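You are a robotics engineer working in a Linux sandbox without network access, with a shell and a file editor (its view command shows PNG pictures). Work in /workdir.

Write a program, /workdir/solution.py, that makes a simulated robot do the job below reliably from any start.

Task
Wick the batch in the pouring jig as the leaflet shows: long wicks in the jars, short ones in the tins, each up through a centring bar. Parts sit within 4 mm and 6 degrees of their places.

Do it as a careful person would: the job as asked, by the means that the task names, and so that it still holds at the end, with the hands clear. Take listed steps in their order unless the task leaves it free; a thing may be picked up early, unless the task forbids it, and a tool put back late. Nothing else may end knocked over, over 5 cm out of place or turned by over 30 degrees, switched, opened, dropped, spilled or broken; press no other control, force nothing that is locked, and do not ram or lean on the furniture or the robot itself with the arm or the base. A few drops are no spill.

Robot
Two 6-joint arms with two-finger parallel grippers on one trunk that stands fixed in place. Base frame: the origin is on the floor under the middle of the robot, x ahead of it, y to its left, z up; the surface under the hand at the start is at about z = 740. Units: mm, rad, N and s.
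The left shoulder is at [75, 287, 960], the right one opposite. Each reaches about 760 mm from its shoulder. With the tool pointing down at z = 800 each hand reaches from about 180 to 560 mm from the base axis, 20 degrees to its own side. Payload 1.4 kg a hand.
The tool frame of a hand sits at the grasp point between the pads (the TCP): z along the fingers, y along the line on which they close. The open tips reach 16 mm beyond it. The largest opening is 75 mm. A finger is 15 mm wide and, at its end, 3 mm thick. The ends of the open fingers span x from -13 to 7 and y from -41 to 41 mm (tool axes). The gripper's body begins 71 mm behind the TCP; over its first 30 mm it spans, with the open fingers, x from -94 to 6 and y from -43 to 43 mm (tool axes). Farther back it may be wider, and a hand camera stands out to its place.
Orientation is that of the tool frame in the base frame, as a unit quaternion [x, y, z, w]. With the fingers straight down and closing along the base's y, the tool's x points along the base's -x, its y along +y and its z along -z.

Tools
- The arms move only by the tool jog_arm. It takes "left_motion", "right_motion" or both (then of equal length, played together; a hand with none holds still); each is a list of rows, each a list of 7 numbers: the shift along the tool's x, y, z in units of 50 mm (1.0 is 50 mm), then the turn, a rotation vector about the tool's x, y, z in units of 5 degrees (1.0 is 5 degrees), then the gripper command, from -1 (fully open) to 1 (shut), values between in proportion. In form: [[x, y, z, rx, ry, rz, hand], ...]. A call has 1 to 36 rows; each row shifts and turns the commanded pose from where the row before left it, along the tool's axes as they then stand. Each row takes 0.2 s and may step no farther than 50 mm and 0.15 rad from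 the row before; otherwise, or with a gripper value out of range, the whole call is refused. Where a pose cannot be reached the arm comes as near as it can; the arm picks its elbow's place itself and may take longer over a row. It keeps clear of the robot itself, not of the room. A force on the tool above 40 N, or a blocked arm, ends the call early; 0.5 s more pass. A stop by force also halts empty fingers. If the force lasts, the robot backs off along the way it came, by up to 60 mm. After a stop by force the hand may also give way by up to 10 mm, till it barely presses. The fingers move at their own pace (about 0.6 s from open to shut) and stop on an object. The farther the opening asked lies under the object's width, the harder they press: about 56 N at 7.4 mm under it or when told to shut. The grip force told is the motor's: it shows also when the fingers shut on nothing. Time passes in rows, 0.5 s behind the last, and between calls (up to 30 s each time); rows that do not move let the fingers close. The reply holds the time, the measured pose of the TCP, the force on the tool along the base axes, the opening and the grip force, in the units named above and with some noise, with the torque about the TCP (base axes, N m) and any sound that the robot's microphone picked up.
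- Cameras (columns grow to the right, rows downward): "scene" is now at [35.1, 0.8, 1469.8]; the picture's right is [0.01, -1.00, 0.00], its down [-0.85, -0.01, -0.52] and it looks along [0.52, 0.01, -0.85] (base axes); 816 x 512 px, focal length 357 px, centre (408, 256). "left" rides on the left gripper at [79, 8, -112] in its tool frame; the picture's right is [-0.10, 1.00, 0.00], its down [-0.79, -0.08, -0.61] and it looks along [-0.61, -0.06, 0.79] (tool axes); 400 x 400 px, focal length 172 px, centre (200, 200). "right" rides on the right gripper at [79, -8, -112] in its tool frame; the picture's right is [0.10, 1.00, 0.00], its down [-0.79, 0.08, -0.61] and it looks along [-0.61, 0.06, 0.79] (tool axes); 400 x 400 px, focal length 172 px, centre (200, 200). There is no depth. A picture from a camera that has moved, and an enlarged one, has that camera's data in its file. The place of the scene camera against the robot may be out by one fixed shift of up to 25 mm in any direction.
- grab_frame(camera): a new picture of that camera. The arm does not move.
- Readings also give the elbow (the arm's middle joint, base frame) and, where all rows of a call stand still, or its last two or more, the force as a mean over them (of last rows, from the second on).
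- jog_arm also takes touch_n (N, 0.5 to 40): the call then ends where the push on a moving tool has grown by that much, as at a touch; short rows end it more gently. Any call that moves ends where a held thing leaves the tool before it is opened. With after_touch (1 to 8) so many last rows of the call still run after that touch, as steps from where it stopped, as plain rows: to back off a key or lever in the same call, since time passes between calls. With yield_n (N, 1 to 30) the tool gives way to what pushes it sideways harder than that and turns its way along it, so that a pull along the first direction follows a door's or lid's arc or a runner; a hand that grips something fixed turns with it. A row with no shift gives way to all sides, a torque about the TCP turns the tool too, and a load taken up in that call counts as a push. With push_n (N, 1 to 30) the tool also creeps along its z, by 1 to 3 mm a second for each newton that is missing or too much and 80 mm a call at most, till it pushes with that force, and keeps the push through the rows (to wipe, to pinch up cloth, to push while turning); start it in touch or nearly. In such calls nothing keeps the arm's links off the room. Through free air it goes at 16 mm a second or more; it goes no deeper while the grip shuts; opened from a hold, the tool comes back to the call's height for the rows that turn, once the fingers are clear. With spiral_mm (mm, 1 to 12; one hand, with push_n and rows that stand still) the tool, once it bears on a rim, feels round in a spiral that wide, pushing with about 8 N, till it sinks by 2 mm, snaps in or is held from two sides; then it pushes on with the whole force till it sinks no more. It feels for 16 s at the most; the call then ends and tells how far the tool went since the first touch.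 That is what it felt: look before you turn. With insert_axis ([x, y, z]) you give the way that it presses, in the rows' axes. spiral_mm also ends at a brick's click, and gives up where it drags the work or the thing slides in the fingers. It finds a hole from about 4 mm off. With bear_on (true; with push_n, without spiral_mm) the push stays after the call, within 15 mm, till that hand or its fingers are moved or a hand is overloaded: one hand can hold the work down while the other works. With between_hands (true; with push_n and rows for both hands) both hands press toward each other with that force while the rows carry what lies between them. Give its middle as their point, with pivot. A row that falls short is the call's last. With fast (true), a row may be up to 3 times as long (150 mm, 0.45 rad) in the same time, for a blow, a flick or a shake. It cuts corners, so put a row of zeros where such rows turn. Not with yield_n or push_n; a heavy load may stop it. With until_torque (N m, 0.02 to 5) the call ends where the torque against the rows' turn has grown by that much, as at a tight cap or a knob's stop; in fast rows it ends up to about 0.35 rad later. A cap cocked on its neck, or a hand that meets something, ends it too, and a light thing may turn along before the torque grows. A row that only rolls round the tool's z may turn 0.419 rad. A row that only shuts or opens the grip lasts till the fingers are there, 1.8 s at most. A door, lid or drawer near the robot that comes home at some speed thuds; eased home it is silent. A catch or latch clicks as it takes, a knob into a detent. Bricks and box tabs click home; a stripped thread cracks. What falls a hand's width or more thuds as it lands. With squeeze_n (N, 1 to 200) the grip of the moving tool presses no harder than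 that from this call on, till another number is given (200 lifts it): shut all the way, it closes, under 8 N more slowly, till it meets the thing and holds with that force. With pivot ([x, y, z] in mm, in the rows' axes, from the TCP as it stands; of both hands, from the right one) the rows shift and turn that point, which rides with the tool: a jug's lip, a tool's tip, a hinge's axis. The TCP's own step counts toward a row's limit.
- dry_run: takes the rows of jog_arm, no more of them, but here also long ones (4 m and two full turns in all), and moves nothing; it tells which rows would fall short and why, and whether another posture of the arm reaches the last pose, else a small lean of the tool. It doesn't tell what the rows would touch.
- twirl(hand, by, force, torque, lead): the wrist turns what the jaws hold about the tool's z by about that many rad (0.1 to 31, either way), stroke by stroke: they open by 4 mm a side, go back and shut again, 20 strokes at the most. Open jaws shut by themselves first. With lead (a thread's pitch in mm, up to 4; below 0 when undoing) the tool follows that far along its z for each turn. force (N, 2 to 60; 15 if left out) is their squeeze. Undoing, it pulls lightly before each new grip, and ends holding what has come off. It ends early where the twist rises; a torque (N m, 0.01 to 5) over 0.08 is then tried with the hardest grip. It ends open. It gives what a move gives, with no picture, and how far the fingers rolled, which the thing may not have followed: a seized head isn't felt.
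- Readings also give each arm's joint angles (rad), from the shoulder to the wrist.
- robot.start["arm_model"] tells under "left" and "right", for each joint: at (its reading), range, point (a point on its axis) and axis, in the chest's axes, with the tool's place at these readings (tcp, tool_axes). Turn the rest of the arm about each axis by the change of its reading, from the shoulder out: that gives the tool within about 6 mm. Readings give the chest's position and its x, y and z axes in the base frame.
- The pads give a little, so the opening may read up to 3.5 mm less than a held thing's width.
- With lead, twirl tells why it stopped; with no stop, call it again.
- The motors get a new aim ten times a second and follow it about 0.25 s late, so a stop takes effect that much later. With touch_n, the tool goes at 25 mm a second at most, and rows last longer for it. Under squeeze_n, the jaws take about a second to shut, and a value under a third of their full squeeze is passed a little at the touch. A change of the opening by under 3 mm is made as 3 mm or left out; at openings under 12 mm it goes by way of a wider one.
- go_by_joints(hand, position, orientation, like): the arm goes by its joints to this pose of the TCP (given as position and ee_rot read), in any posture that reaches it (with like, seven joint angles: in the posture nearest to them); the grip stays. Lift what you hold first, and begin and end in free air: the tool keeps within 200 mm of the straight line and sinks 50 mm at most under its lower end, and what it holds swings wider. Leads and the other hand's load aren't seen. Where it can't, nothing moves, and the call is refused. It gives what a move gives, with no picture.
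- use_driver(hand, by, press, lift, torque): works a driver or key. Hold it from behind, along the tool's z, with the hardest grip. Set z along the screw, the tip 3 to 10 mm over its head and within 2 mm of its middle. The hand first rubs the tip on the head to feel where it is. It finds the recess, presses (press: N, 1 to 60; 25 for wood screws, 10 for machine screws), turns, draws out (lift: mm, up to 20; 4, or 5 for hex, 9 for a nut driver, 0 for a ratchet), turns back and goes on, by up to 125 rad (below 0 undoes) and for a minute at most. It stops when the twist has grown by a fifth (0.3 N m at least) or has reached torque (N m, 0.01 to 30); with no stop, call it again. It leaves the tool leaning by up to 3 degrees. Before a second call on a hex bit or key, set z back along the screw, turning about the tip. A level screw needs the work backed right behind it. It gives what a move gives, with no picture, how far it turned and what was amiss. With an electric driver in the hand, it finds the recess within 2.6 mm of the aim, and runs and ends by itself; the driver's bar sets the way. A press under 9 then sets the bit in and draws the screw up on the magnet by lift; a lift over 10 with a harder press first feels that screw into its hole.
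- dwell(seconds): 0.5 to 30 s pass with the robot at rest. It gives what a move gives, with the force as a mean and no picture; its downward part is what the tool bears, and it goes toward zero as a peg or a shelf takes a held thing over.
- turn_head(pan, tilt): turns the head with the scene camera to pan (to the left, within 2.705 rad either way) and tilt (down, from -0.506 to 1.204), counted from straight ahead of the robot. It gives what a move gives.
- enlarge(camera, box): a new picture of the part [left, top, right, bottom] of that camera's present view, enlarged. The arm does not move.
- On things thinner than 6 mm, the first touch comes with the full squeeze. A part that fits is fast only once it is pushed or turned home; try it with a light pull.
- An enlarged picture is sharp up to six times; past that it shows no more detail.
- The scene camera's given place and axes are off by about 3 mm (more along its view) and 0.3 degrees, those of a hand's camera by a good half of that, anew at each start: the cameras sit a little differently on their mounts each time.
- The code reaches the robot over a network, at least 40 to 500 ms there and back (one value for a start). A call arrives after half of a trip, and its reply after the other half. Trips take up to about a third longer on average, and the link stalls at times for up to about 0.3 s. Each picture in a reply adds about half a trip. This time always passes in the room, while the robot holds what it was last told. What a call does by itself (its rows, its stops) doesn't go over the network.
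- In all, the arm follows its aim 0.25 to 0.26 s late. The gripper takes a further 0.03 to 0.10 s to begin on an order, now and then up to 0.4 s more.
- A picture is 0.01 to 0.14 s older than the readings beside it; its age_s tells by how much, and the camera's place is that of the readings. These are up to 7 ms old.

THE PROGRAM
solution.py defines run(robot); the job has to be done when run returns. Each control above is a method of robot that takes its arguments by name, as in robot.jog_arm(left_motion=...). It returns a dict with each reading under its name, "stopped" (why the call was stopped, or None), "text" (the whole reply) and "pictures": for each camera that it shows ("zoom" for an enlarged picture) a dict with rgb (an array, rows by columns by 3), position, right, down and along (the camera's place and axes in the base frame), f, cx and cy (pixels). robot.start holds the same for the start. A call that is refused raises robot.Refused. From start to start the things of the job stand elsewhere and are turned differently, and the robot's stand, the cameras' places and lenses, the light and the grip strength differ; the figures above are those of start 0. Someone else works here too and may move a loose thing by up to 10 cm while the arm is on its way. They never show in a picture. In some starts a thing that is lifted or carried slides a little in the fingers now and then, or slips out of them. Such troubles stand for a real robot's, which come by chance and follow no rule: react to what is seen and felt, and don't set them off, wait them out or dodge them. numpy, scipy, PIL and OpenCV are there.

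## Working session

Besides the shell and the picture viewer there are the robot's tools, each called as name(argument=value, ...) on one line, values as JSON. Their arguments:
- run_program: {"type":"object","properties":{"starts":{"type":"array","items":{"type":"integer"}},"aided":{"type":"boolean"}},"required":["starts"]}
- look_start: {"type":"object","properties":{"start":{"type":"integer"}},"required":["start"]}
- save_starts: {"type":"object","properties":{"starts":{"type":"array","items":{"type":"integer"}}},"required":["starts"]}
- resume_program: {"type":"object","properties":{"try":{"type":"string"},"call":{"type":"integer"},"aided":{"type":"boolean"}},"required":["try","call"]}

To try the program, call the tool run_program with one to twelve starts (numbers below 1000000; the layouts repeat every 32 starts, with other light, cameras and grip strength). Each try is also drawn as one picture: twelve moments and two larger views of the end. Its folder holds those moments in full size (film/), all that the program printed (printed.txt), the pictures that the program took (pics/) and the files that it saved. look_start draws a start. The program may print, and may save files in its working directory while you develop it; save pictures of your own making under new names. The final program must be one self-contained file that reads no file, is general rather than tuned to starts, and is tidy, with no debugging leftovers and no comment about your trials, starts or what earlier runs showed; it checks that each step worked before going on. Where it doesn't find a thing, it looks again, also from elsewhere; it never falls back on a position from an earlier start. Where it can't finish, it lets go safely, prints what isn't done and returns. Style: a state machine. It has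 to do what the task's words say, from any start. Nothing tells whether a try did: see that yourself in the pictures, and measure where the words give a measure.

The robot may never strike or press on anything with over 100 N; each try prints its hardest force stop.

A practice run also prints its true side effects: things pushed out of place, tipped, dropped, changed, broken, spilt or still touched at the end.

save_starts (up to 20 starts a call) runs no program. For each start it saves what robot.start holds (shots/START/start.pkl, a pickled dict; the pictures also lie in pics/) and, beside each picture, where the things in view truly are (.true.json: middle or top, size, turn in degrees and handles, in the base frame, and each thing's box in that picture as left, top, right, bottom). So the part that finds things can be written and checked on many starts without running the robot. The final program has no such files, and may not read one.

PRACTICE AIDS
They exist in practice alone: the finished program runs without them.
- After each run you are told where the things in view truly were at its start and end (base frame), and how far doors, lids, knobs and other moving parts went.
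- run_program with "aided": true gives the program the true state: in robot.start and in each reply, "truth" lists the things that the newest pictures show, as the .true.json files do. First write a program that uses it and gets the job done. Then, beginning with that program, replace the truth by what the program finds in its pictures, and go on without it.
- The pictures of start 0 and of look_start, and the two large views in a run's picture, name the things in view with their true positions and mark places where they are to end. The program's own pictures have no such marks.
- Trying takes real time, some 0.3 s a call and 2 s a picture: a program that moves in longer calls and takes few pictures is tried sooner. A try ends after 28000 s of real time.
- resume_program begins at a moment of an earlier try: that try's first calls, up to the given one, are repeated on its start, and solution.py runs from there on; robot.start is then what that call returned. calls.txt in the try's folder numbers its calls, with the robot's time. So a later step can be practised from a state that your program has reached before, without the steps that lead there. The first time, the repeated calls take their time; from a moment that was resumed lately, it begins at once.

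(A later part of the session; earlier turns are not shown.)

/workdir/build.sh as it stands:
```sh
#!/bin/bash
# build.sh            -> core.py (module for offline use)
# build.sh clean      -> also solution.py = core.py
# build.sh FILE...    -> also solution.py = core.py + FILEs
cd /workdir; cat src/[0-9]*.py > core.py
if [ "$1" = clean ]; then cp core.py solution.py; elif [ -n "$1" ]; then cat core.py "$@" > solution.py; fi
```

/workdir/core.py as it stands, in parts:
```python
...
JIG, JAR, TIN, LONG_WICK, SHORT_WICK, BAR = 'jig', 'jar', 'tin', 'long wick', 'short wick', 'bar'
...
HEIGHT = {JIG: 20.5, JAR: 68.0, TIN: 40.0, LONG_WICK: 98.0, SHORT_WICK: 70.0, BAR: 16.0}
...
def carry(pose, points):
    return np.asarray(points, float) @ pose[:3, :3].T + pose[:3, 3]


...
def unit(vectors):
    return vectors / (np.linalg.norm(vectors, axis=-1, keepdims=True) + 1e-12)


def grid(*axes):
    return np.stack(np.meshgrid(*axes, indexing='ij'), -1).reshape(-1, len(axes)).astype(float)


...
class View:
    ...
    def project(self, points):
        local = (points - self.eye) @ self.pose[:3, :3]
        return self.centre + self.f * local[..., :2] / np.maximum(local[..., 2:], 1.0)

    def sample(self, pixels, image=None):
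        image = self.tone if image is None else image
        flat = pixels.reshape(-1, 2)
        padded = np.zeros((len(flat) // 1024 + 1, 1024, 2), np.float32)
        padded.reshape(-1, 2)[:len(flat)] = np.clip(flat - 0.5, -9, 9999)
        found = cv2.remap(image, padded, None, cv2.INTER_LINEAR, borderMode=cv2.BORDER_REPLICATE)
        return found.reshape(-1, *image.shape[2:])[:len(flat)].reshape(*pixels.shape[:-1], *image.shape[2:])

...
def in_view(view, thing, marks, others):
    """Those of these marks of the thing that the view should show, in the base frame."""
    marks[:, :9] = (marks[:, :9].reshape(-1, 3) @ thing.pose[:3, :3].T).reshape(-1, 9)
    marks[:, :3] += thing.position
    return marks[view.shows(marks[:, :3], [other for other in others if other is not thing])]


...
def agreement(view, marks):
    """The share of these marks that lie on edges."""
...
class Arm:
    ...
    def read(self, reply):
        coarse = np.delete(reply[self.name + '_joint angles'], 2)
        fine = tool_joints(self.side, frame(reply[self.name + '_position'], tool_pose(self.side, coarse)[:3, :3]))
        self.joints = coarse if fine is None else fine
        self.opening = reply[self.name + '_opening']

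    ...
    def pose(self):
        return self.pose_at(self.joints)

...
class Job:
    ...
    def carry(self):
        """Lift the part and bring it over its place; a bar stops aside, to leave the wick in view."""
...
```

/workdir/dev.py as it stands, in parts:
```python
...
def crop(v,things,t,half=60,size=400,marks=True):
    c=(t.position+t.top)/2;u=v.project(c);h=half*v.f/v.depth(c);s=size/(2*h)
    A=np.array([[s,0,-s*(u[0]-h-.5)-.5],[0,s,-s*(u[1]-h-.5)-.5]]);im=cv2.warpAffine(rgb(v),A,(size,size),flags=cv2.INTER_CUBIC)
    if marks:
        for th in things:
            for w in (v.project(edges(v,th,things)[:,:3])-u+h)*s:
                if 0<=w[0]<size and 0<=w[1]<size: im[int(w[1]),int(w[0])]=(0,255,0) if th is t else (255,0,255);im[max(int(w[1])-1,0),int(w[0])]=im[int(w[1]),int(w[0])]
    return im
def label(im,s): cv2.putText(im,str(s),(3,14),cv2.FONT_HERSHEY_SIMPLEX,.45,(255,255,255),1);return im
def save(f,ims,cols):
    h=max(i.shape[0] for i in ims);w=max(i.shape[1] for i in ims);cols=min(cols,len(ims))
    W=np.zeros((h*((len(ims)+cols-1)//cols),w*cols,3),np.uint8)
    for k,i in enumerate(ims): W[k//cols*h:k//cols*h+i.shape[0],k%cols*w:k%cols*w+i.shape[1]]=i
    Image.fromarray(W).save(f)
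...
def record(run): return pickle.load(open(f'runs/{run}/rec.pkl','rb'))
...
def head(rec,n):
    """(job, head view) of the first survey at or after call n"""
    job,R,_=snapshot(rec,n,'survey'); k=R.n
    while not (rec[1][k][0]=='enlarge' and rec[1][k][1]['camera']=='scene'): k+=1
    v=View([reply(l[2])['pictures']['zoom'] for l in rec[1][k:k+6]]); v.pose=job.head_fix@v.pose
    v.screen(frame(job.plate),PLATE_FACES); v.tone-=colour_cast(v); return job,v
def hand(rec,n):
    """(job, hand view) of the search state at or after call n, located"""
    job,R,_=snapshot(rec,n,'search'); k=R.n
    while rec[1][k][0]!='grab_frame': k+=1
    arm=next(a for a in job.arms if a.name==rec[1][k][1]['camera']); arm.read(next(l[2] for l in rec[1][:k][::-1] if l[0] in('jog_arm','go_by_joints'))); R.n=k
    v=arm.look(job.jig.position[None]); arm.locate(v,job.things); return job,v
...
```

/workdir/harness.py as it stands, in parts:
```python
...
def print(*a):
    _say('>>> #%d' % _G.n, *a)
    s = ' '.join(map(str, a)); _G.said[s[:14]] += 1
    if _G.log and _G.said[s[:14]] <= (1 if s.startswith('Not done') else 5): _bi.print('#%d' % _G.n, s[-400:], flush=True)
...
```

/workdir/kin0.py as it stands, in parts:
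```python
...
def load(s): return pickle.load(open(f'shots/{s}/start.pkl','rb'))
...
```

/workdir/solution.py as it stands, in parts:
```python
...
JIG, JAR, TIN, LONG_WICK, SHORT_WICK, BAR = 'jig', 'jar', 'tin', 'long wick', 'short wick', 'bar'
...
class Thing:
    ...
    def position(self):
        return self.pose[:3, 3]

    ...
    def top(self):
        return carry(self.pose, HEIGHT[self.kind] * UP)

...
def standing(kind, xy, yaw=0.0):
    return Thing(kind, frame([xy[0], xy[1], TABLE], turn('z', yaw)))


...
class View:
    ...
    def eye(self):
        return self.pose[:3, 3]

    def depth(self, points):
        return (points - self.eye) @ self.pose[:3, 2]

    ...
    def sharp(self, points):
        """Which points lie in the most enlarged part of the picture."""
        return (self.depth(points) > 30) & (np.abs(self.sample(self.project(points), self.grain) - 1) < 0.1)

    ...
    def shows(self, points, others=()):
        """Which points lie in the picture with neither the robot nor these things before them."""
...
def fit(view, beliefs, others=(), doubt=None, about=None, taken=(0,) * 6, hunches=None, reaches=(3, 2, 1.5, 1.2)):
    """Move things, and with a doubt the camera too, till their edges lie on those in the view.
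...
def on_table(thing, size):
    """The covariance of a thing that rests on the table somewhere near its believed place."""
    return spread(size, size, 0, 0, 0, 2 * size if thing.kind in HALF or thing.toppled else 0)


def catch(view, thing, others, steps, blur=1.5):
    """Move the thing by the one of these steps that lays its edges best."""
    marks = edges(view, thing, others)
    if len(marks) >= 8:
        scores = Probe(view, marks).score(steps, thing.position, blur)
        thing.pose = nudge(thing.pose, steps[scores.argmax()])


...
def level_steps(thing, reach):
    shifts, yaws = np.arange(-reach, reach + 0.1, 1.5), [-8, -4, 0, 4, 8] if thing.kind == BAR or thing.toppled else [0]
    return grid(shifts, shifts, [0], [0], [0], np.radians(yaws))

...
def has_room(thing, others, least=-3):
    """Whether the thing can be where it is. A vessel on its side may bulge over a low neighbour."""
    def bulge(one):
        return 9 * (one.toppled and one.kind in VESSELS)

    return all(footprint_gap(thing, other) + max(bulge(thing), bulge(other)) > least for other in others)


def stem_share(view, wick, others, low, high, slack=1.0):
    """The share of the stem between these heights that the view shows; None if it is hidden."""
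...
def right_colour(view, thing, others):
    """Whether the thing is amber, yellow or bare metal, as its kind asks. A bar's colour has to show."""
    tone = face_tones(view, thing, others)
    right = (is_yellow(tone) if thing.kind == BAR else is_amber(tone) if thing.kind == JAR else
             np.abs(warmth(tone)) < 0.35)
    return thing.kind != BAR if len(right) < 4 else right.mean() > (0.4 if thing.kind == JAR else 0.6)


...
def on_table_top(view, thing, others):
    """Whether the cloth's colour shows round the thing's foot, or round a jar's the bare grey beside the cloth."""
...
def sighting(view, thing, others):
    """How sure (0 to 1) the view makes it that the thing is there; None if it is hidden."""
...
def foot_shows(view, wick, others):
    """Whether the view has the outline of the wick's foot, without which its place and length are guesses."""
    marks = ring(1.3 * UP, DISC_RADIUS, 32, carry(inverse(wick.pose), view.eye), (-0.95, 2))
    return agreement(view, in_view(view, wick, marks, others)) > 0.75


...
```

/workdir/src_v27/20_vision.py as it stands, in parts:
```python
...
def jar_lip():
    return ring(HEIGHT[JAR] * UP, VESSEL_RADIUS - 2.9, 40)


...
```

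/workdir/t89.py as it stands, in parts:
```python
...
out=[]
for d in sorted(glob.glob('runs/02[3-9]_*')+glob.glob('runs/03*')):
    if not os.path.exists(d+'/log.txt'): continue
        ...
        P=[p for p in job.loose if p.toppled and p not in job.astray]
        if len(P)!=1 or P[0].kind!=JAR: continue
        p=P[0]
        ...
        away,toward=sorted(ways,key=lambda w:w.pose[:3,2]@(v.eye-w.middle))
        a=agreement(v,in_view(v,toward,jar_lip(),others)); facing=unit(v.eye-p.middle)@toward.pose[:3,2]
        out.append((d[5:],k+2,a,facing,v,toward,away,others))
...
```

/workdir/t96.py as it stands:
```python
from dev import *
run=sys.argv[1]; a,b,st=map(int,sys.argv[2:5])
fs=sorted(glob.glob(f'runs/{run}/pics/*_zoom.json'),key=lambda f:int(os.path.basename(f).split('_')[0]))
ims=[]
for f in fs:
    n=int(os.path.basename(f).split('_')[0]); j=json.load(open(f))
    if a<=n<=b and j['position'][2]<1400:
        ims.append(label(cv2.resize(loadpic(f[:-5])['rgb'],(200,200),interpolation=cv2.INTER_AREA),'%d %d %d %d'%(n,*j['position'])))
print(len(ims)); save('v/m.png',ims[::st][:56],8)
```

View /workdir/runs/032_start251/film.png

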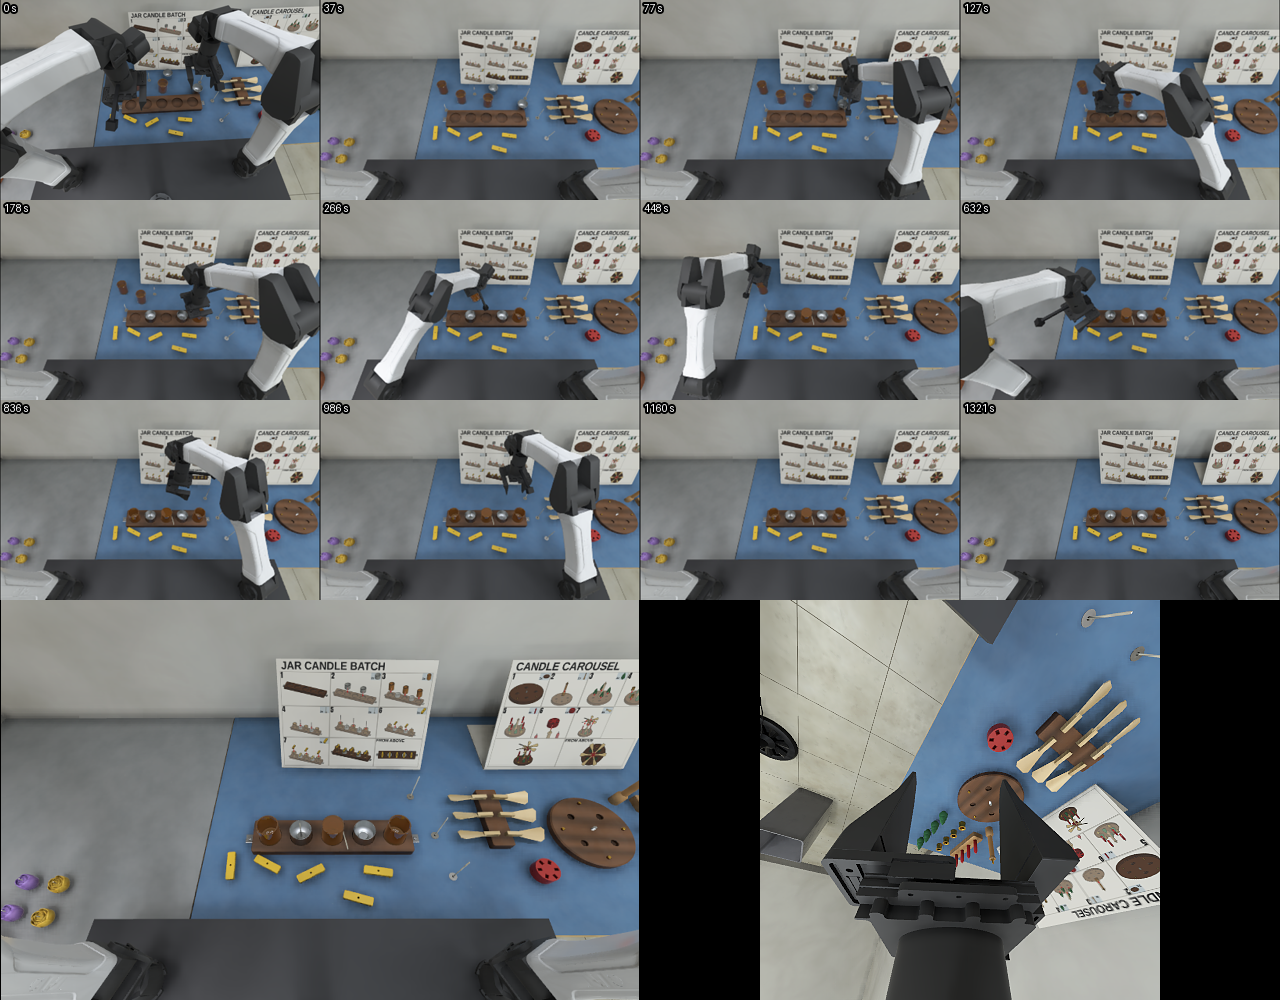

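```bash
cd /workdir && export OMP_NUM_THREADS=1 OPENBLAS_NUM_THREADS=1 && ./build.sh; cp solution_v28.py solution.py; cat > t100.py <<'E'
from dev import *
rec=record('032_start250'); ims=[]
job,v=head(rec,0) if False else (None,None)
L=[l for l in open('runs/032_start250/log.txt') if 'SEARCH' in l]
for l in L:
    n=int(l.split()[0][1:])
    if n>217: break
    s=[s for s in rec[2] if s[0]<n-1 and s[1]=='search'][-1]
    job,v=hand(rec,s[0])
    w=standing(SHORT_WICK,[525+5.5,250+8])
    if not v.shows(w.top[None])[0] or v.depth(w.top)>330: continue
    catch(v,w,job.things,level_steps(w,4)); fit(v,{w:on_table(w,4)},job.things,reaches=(2,1.5))
    print(n,v.eye.round(),w.position.round(1),'sharp',v.sharp(w.position[None])[0],v.sharp(w.top[None])[0],'sight',sighting(v,w,job.things),'table',on_table_top(v,w,job.things),'col',right_colour(v,w,job.things),'foot',foot_shows(v,w,job.things),'room',has_room(w,job.things),'tall',stem_share(v,w,job.things,74,94))
    ims.append(label(crop(v,[w],w,70,260),n))
save('v/m.png',ims[:18],6)
E
python t100.py; python t96.py 032_start251 140 290 1 >/dev/null; cp v/m.png v/m2.png; python t100.py > /dev/null
```

```text
Traceback (most recent call last):
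  File "/workdir/t100.py", line 9, in <module>
    job,v=hand(rec,s[0])
          ~~~~^^^^^^^^^^
  File "/workdir/dev.py", line 75, in hand
    arm=next(a for a in job.arms if a.name==rec[1][k][1]['camera']); arm.read(next(l[2] for l in rec[1][:k][::-1] if l[0] in('jog_arm','go_by_joints'))); R.n=k
                                                                     ~~~~~~~~^^^^^^^^^^^^^^^^^^^^^^^^^^^^^^^^^^^^^^^^^^^^^^^^^^^^^^^^^^^^^^^^^^^^^^^^^^^
  File "/workdir/core.py", line 1054, in read
    coarse = np.delete(reply[self.name + '_joint angles'], 2)
                       ~~~~~^^^^^^^^^^^^^^^^^^^^^^^^^^^^^
TypeError: string indices must be integers, not 'str'
Traceback (most recent call last):
  File "/workdir/t100.py", line 9, in <module>
    job,v=hand(rec,s[0])
          ~~~~^^^^^^^^^^
  File "/workdir/dev.py", line 75, in hand
    arm=next(a for a in job.arms if a.name==rec[1][k][1]['camera']); arm.read(next(l[2] for l in rec[1][:k][::-1] if l[0] in('jog_arm','go_by_joints'))); R.n=k
                                                                     ~~~~~~~~^^^^^^^^^^^^^^^^^^^^^^^^^^^^^^^^^^^^^^^^^^^^^^^^^^^^^^^^^^^^^^^^^^^^^^^^^^^
  File "/workdir/core.py", line 1054, in read
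    coarse = np.delete(reply[self.name + '_joint angles'], 2)
                       ~~~~~^^^^^^^^^^^^^^^^^^^^^^^^^^^^^
TypeError: string indices must be integers, not 'str'
```

View /workdir/v/m.png

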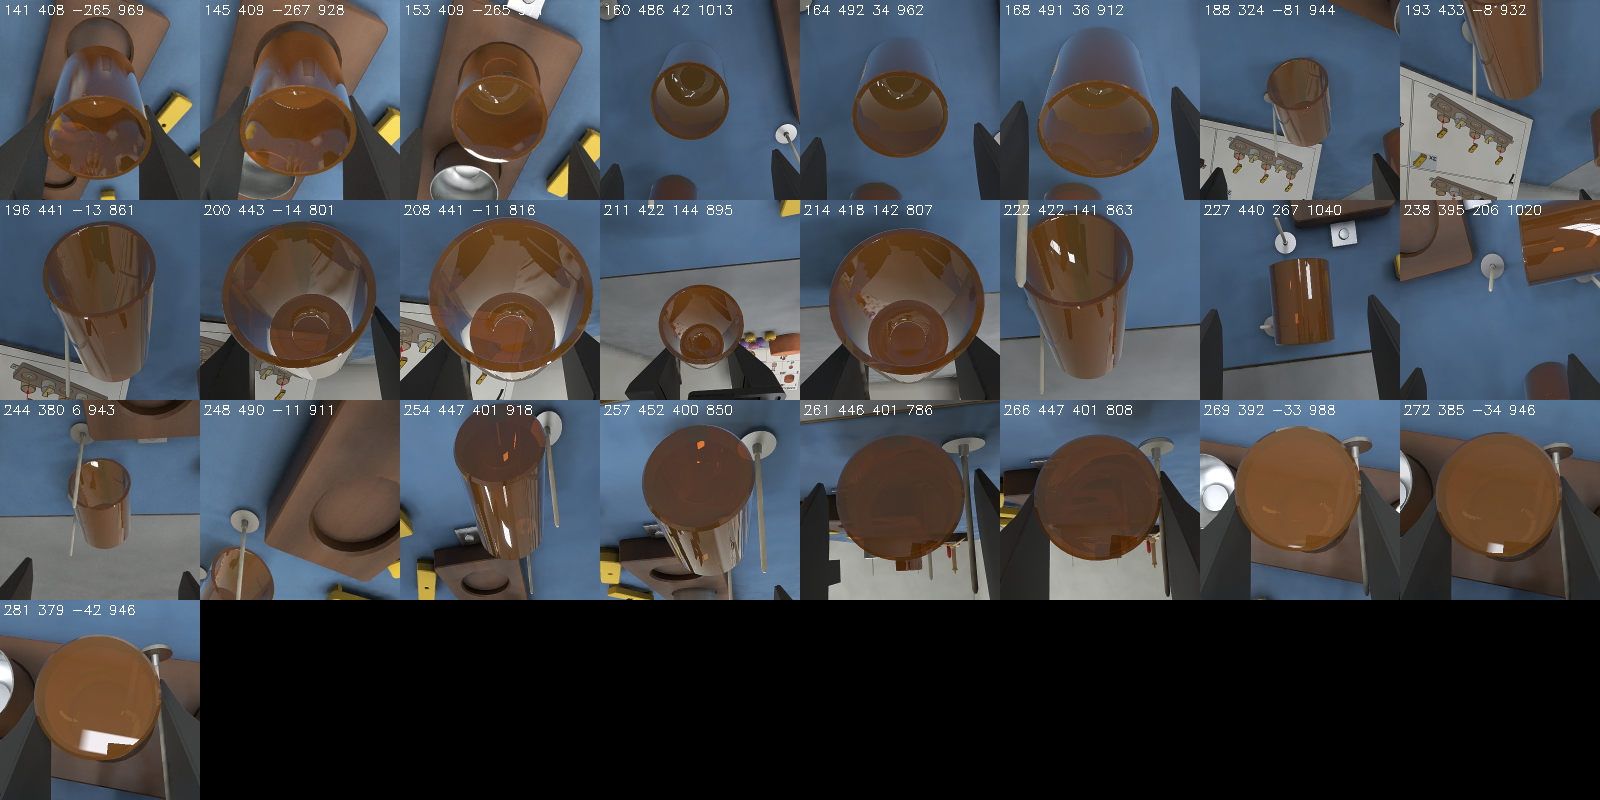

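View /workdir/v/m2.png

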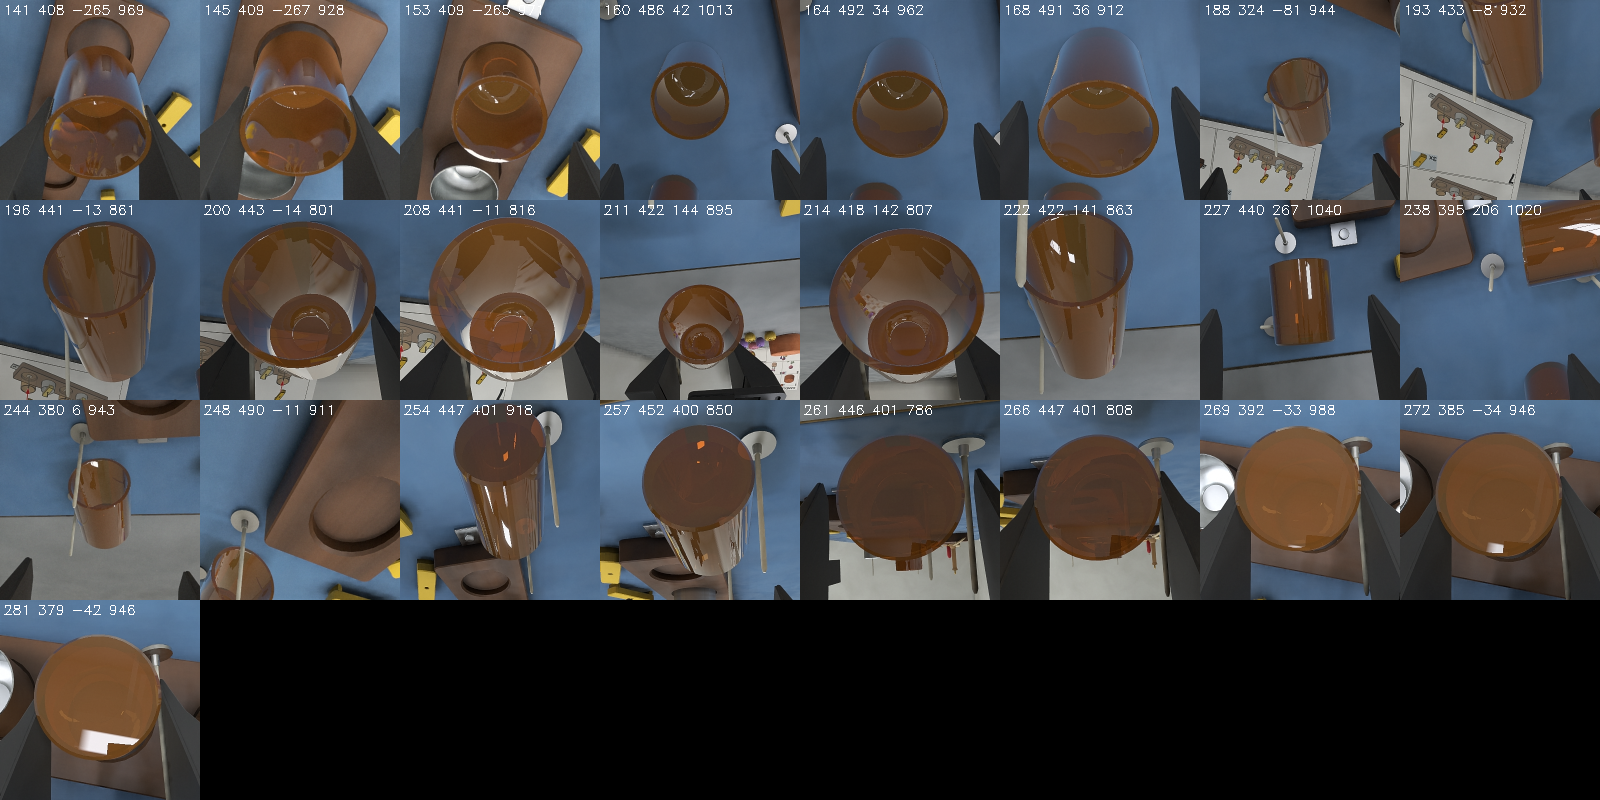

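```bash
cd /workdir && export OMP_NUM_THREADS=1 OPENBLAS_NUM_THREADS=1 && sed -i "s/if l\[0\] in('jog_arm','go_by_joints'))); R.n=k/if l[0] in('jog_arm','go_by_joints') and not isinstance(l[2],str))); R.n=k/" dev.py && python t100.py; cp v/m.png v/m2.png; cp t89.pkl t89a.pkl; python - <<'E'
s=open('t89.py').read()
s=s.replace("glob.glob('runs/02[3-9]_*')+glob.glob('runs/03*')","glob.glob('runs/032*')").replace("agreement(v,in_view(v,toward,jar_lip(),others))","0").replace("t89.pkl","t89b.pkl").replace("if len(P)!=1 or P[0].kind!=JAR: continue","if len(P)<1 or P[0].kind!=JAR: continue")
open('t89b.py','w').write(s)
E
python t89b.py >/dev/null; cat > t101.py <<'E'
from dev import *
out=pickle.load(open('t89a.pkl','rb')); out2=pickle.load(open('t89b.pkl','rb'))
M={0,1,2,5,6,7,8,12,14,16}
for k,(d,n,a,facing,v,jar,away,others) in enumerate(out+out2):
    points = grid(np.arange(-20, 21, 2), np.arange(-20, 21, 2), [HEIGHT[JAR]])
    points = carry(jar.pose, points[np.hypot(*points[:, :2].T) < 21]); points = points[v.shows(points, others)]
    s = 3 * unit(np.cross(jar.pose[:3, 2], v.eye - jar.top))
    D=[(v.sample(v.project(points + way)) - v.sample(v.project(points - way))) for way in (s, np.cross(s, jar.pose[:3, 2]))]
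    A=[np.median(np.abs(x).mean(1)) for x in D]; B=[np.median(np.abs(x.mean(1))) for x in D]; C=[np.mean(np.abs(x.mean(1))) for x in D]
    print(k if k<len(out) else 'n%d'%(k-len(out)),'M' if k in M else 'F' if k<len(out) else '?',d,len(points),'f %.2f'%facing,'abs %.3f %.3f r %.1f'%(*A,A[0]/A[1]),'lum %.3f %.3f r %.1f'%(*B,B[0]/B[1]),'mean %.3f %.3f'%tuple(C))
E
python t101.py
```

```text
81 [ 500.  123. 1015.] [530.3 258.9 740. ] sharp True False sight 1.0 table True col True foot True room True tall 0.0
103 [493. 290. 971.] [530.7 258.2 740. ] sharp False False sight 1.0 table True col True foot False room True tall 0.0
107 [ 328.  298. 1012.] [531.2 258.5 740. ] sharp False False sight 1.0 table True col True foot True room True tall 0.0
151 [ 459.  420. 1011.] [530.9 258.4 740. ] sharp True False sight 1.0 table True col True foot True room True tall 0.0
155 [ 510.  237. 1011.] [530.6 258.3 740. ] sharp False False sight 0.625 table True col True foot True room True tall 0.125
213 [492. 335. 968.] [530.4 258.3 740. ] sharp False False sight 0.9375 table True col True foot True room True tall 0.0
0 M 023_start101 349 f 0.63 abs 0.090 0.019 r 4.7 lum 0.086 0.018 r 4.8 mean 0.160 0.059
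1 M 023_start103 349 f 0.63 abs 0.124 0.030 r 4.1 lum 0.113 0.026 r 4.3 mean 0.171 0.074
2 M 023_start104 349 f 0.63 abs 0.099 0.022 r 4.5 lum 0.060 0.017 r 3.5 mean 0.091 0.028
3 F 023_start105 349 f 0.73 abs 0.024 0.018 r 1.3 lum 0.013 0.012 r 1.1 mean 0.018 0.016
4 F 023_start105 349 f 0.63 abs 0.026 0.021 r 1.2 lum 0.024 0.018 r 1.3 mean 0.048 0.036
5 M 023_start106 349 f 0.63 abs 0.100 0.016 r 6.3 lum 0.096 0.014 r 6.6 mean 0.127 0.054
6 M 023_start106 349 f 0.63 abs 0.094 0.016 r 6.0 lum 0.089 0.013 r 6.6 mean 0.121 0.056
7 M 024_start109 349 f 0.69 abs 0.124 0.030 r 4.1 lum 0.113 0.029 r 4.0 mean 0.167 0.071
8 M 024_start110 349 f 0.64 abs 0.099 0.017 r 5.7 lum 0.096 0.016 r 5.9 mean 0.148 0.059
9 F 024_start119 249 f 0.75 abs 0.042 0.023 r 1.8 lum 0.031 0.019 r 1.6 mean 0.062 0.026
10 F 026_start113 349 f 0.63 abs 0.032 0.020 r 1.6 lum 0.021 0.017 r 1.2 mean 0.050 0.042
11 F 026_start119 349 f 0.74 abs 0.031 0.024 r 1.3 lum 0.023 0.018 r 1.3 mean 0.028 0.023
12 M 026_start124 349 f 0.71 abs 0.098 0.020 r 4.8 lum 0.091 0.019 r 4.7 mean 0.148 0.049
13 F 030_start227 349 f 0.04 abs 0.145 0.013 r 11.0 lum 0.145 0.009 r 16.2 mean 0.226 0.024
14 M 030_start229 349 f 0.51 abs 0.127 0.028 r 4.5 lum 0.093 0.026 r 3.6 mean 0.116 0.058
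15 F 030_start231 349 f 0.70 abs 0.009 0.010 r 0.9 lum 0.006 0.007 r 0.9 mean 0.007 0.008
16 M 030_start234 349 f 0.37 abs 0.112 0.018 r 6.2 lum 0.101 0.016 r 6.2 mean 0.127 0.048
17 F 030_start235 349 f 0.56 abs 0.023 0.021 r 1.1 lum 0.018 0.017 r 1.1 mean 0.020 0.019
18 F 030_start236 349 f 0.72 abs 0.031 0.026 r 1.2 lum 0.025 0.020 r 1.2 mean 0.028 0.025
19 F 030_start237 349 f 0.64 abs 0.012 0.013 r 0.9 lum 0.009 0.009 r 1.1 mean 0.011 0.010
20 F 030_start247 349 f 0.75 abs 0.019 0.018 r 1.1 lum 0.017 0.014 r 1.2 mean 0.019 0.018
n0 ? 032_start229 349 f 0.51 abs 0.125 0.030 r 4.1 lum 0.102 0.028 r 3.6 mean 0.129 0.060
n1 ? 032_start247 349 f 0.76 abs 0.029 0.027 r 1.1 lum 0.023 0.021 r 1.1 mean 0.027 0.026
n2 ? 032_start251 349 f 0.82 abs 0.070 0.027 r 2.5 lum 0.061 0.024 r 2.5 mean 0.075 0.049
n3 ? 032_start251 318 f 0.81 abs 0.084 0.031 r 2.7 lum 0.075 0.031 r 2.4 mean 0.128 0.090
n4 ? 032_start253 349 f 0.83 abs 0.017 0.024 r 0.7 lum 0.012 0.022 r 0.5 mean 0.015 0.024
n5 ? 032_start254 349 f 0.62 abs 0.020 0.015 r 1.3 lum 0.013 0.012 r 1.1 mean 0.017 0.015
n6 ? 032_start257 318 f 0.54 abs 0.092 0.016 r 5.7 lum 0.075 0.012 r 6.2 mean 0.096 0.025
n7 ? 032_start257 349 f 0.62 abs 0.134 0.019 r 7.0 lum 0.122 0.017 r 7.1 mean 0.224 0.064
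```

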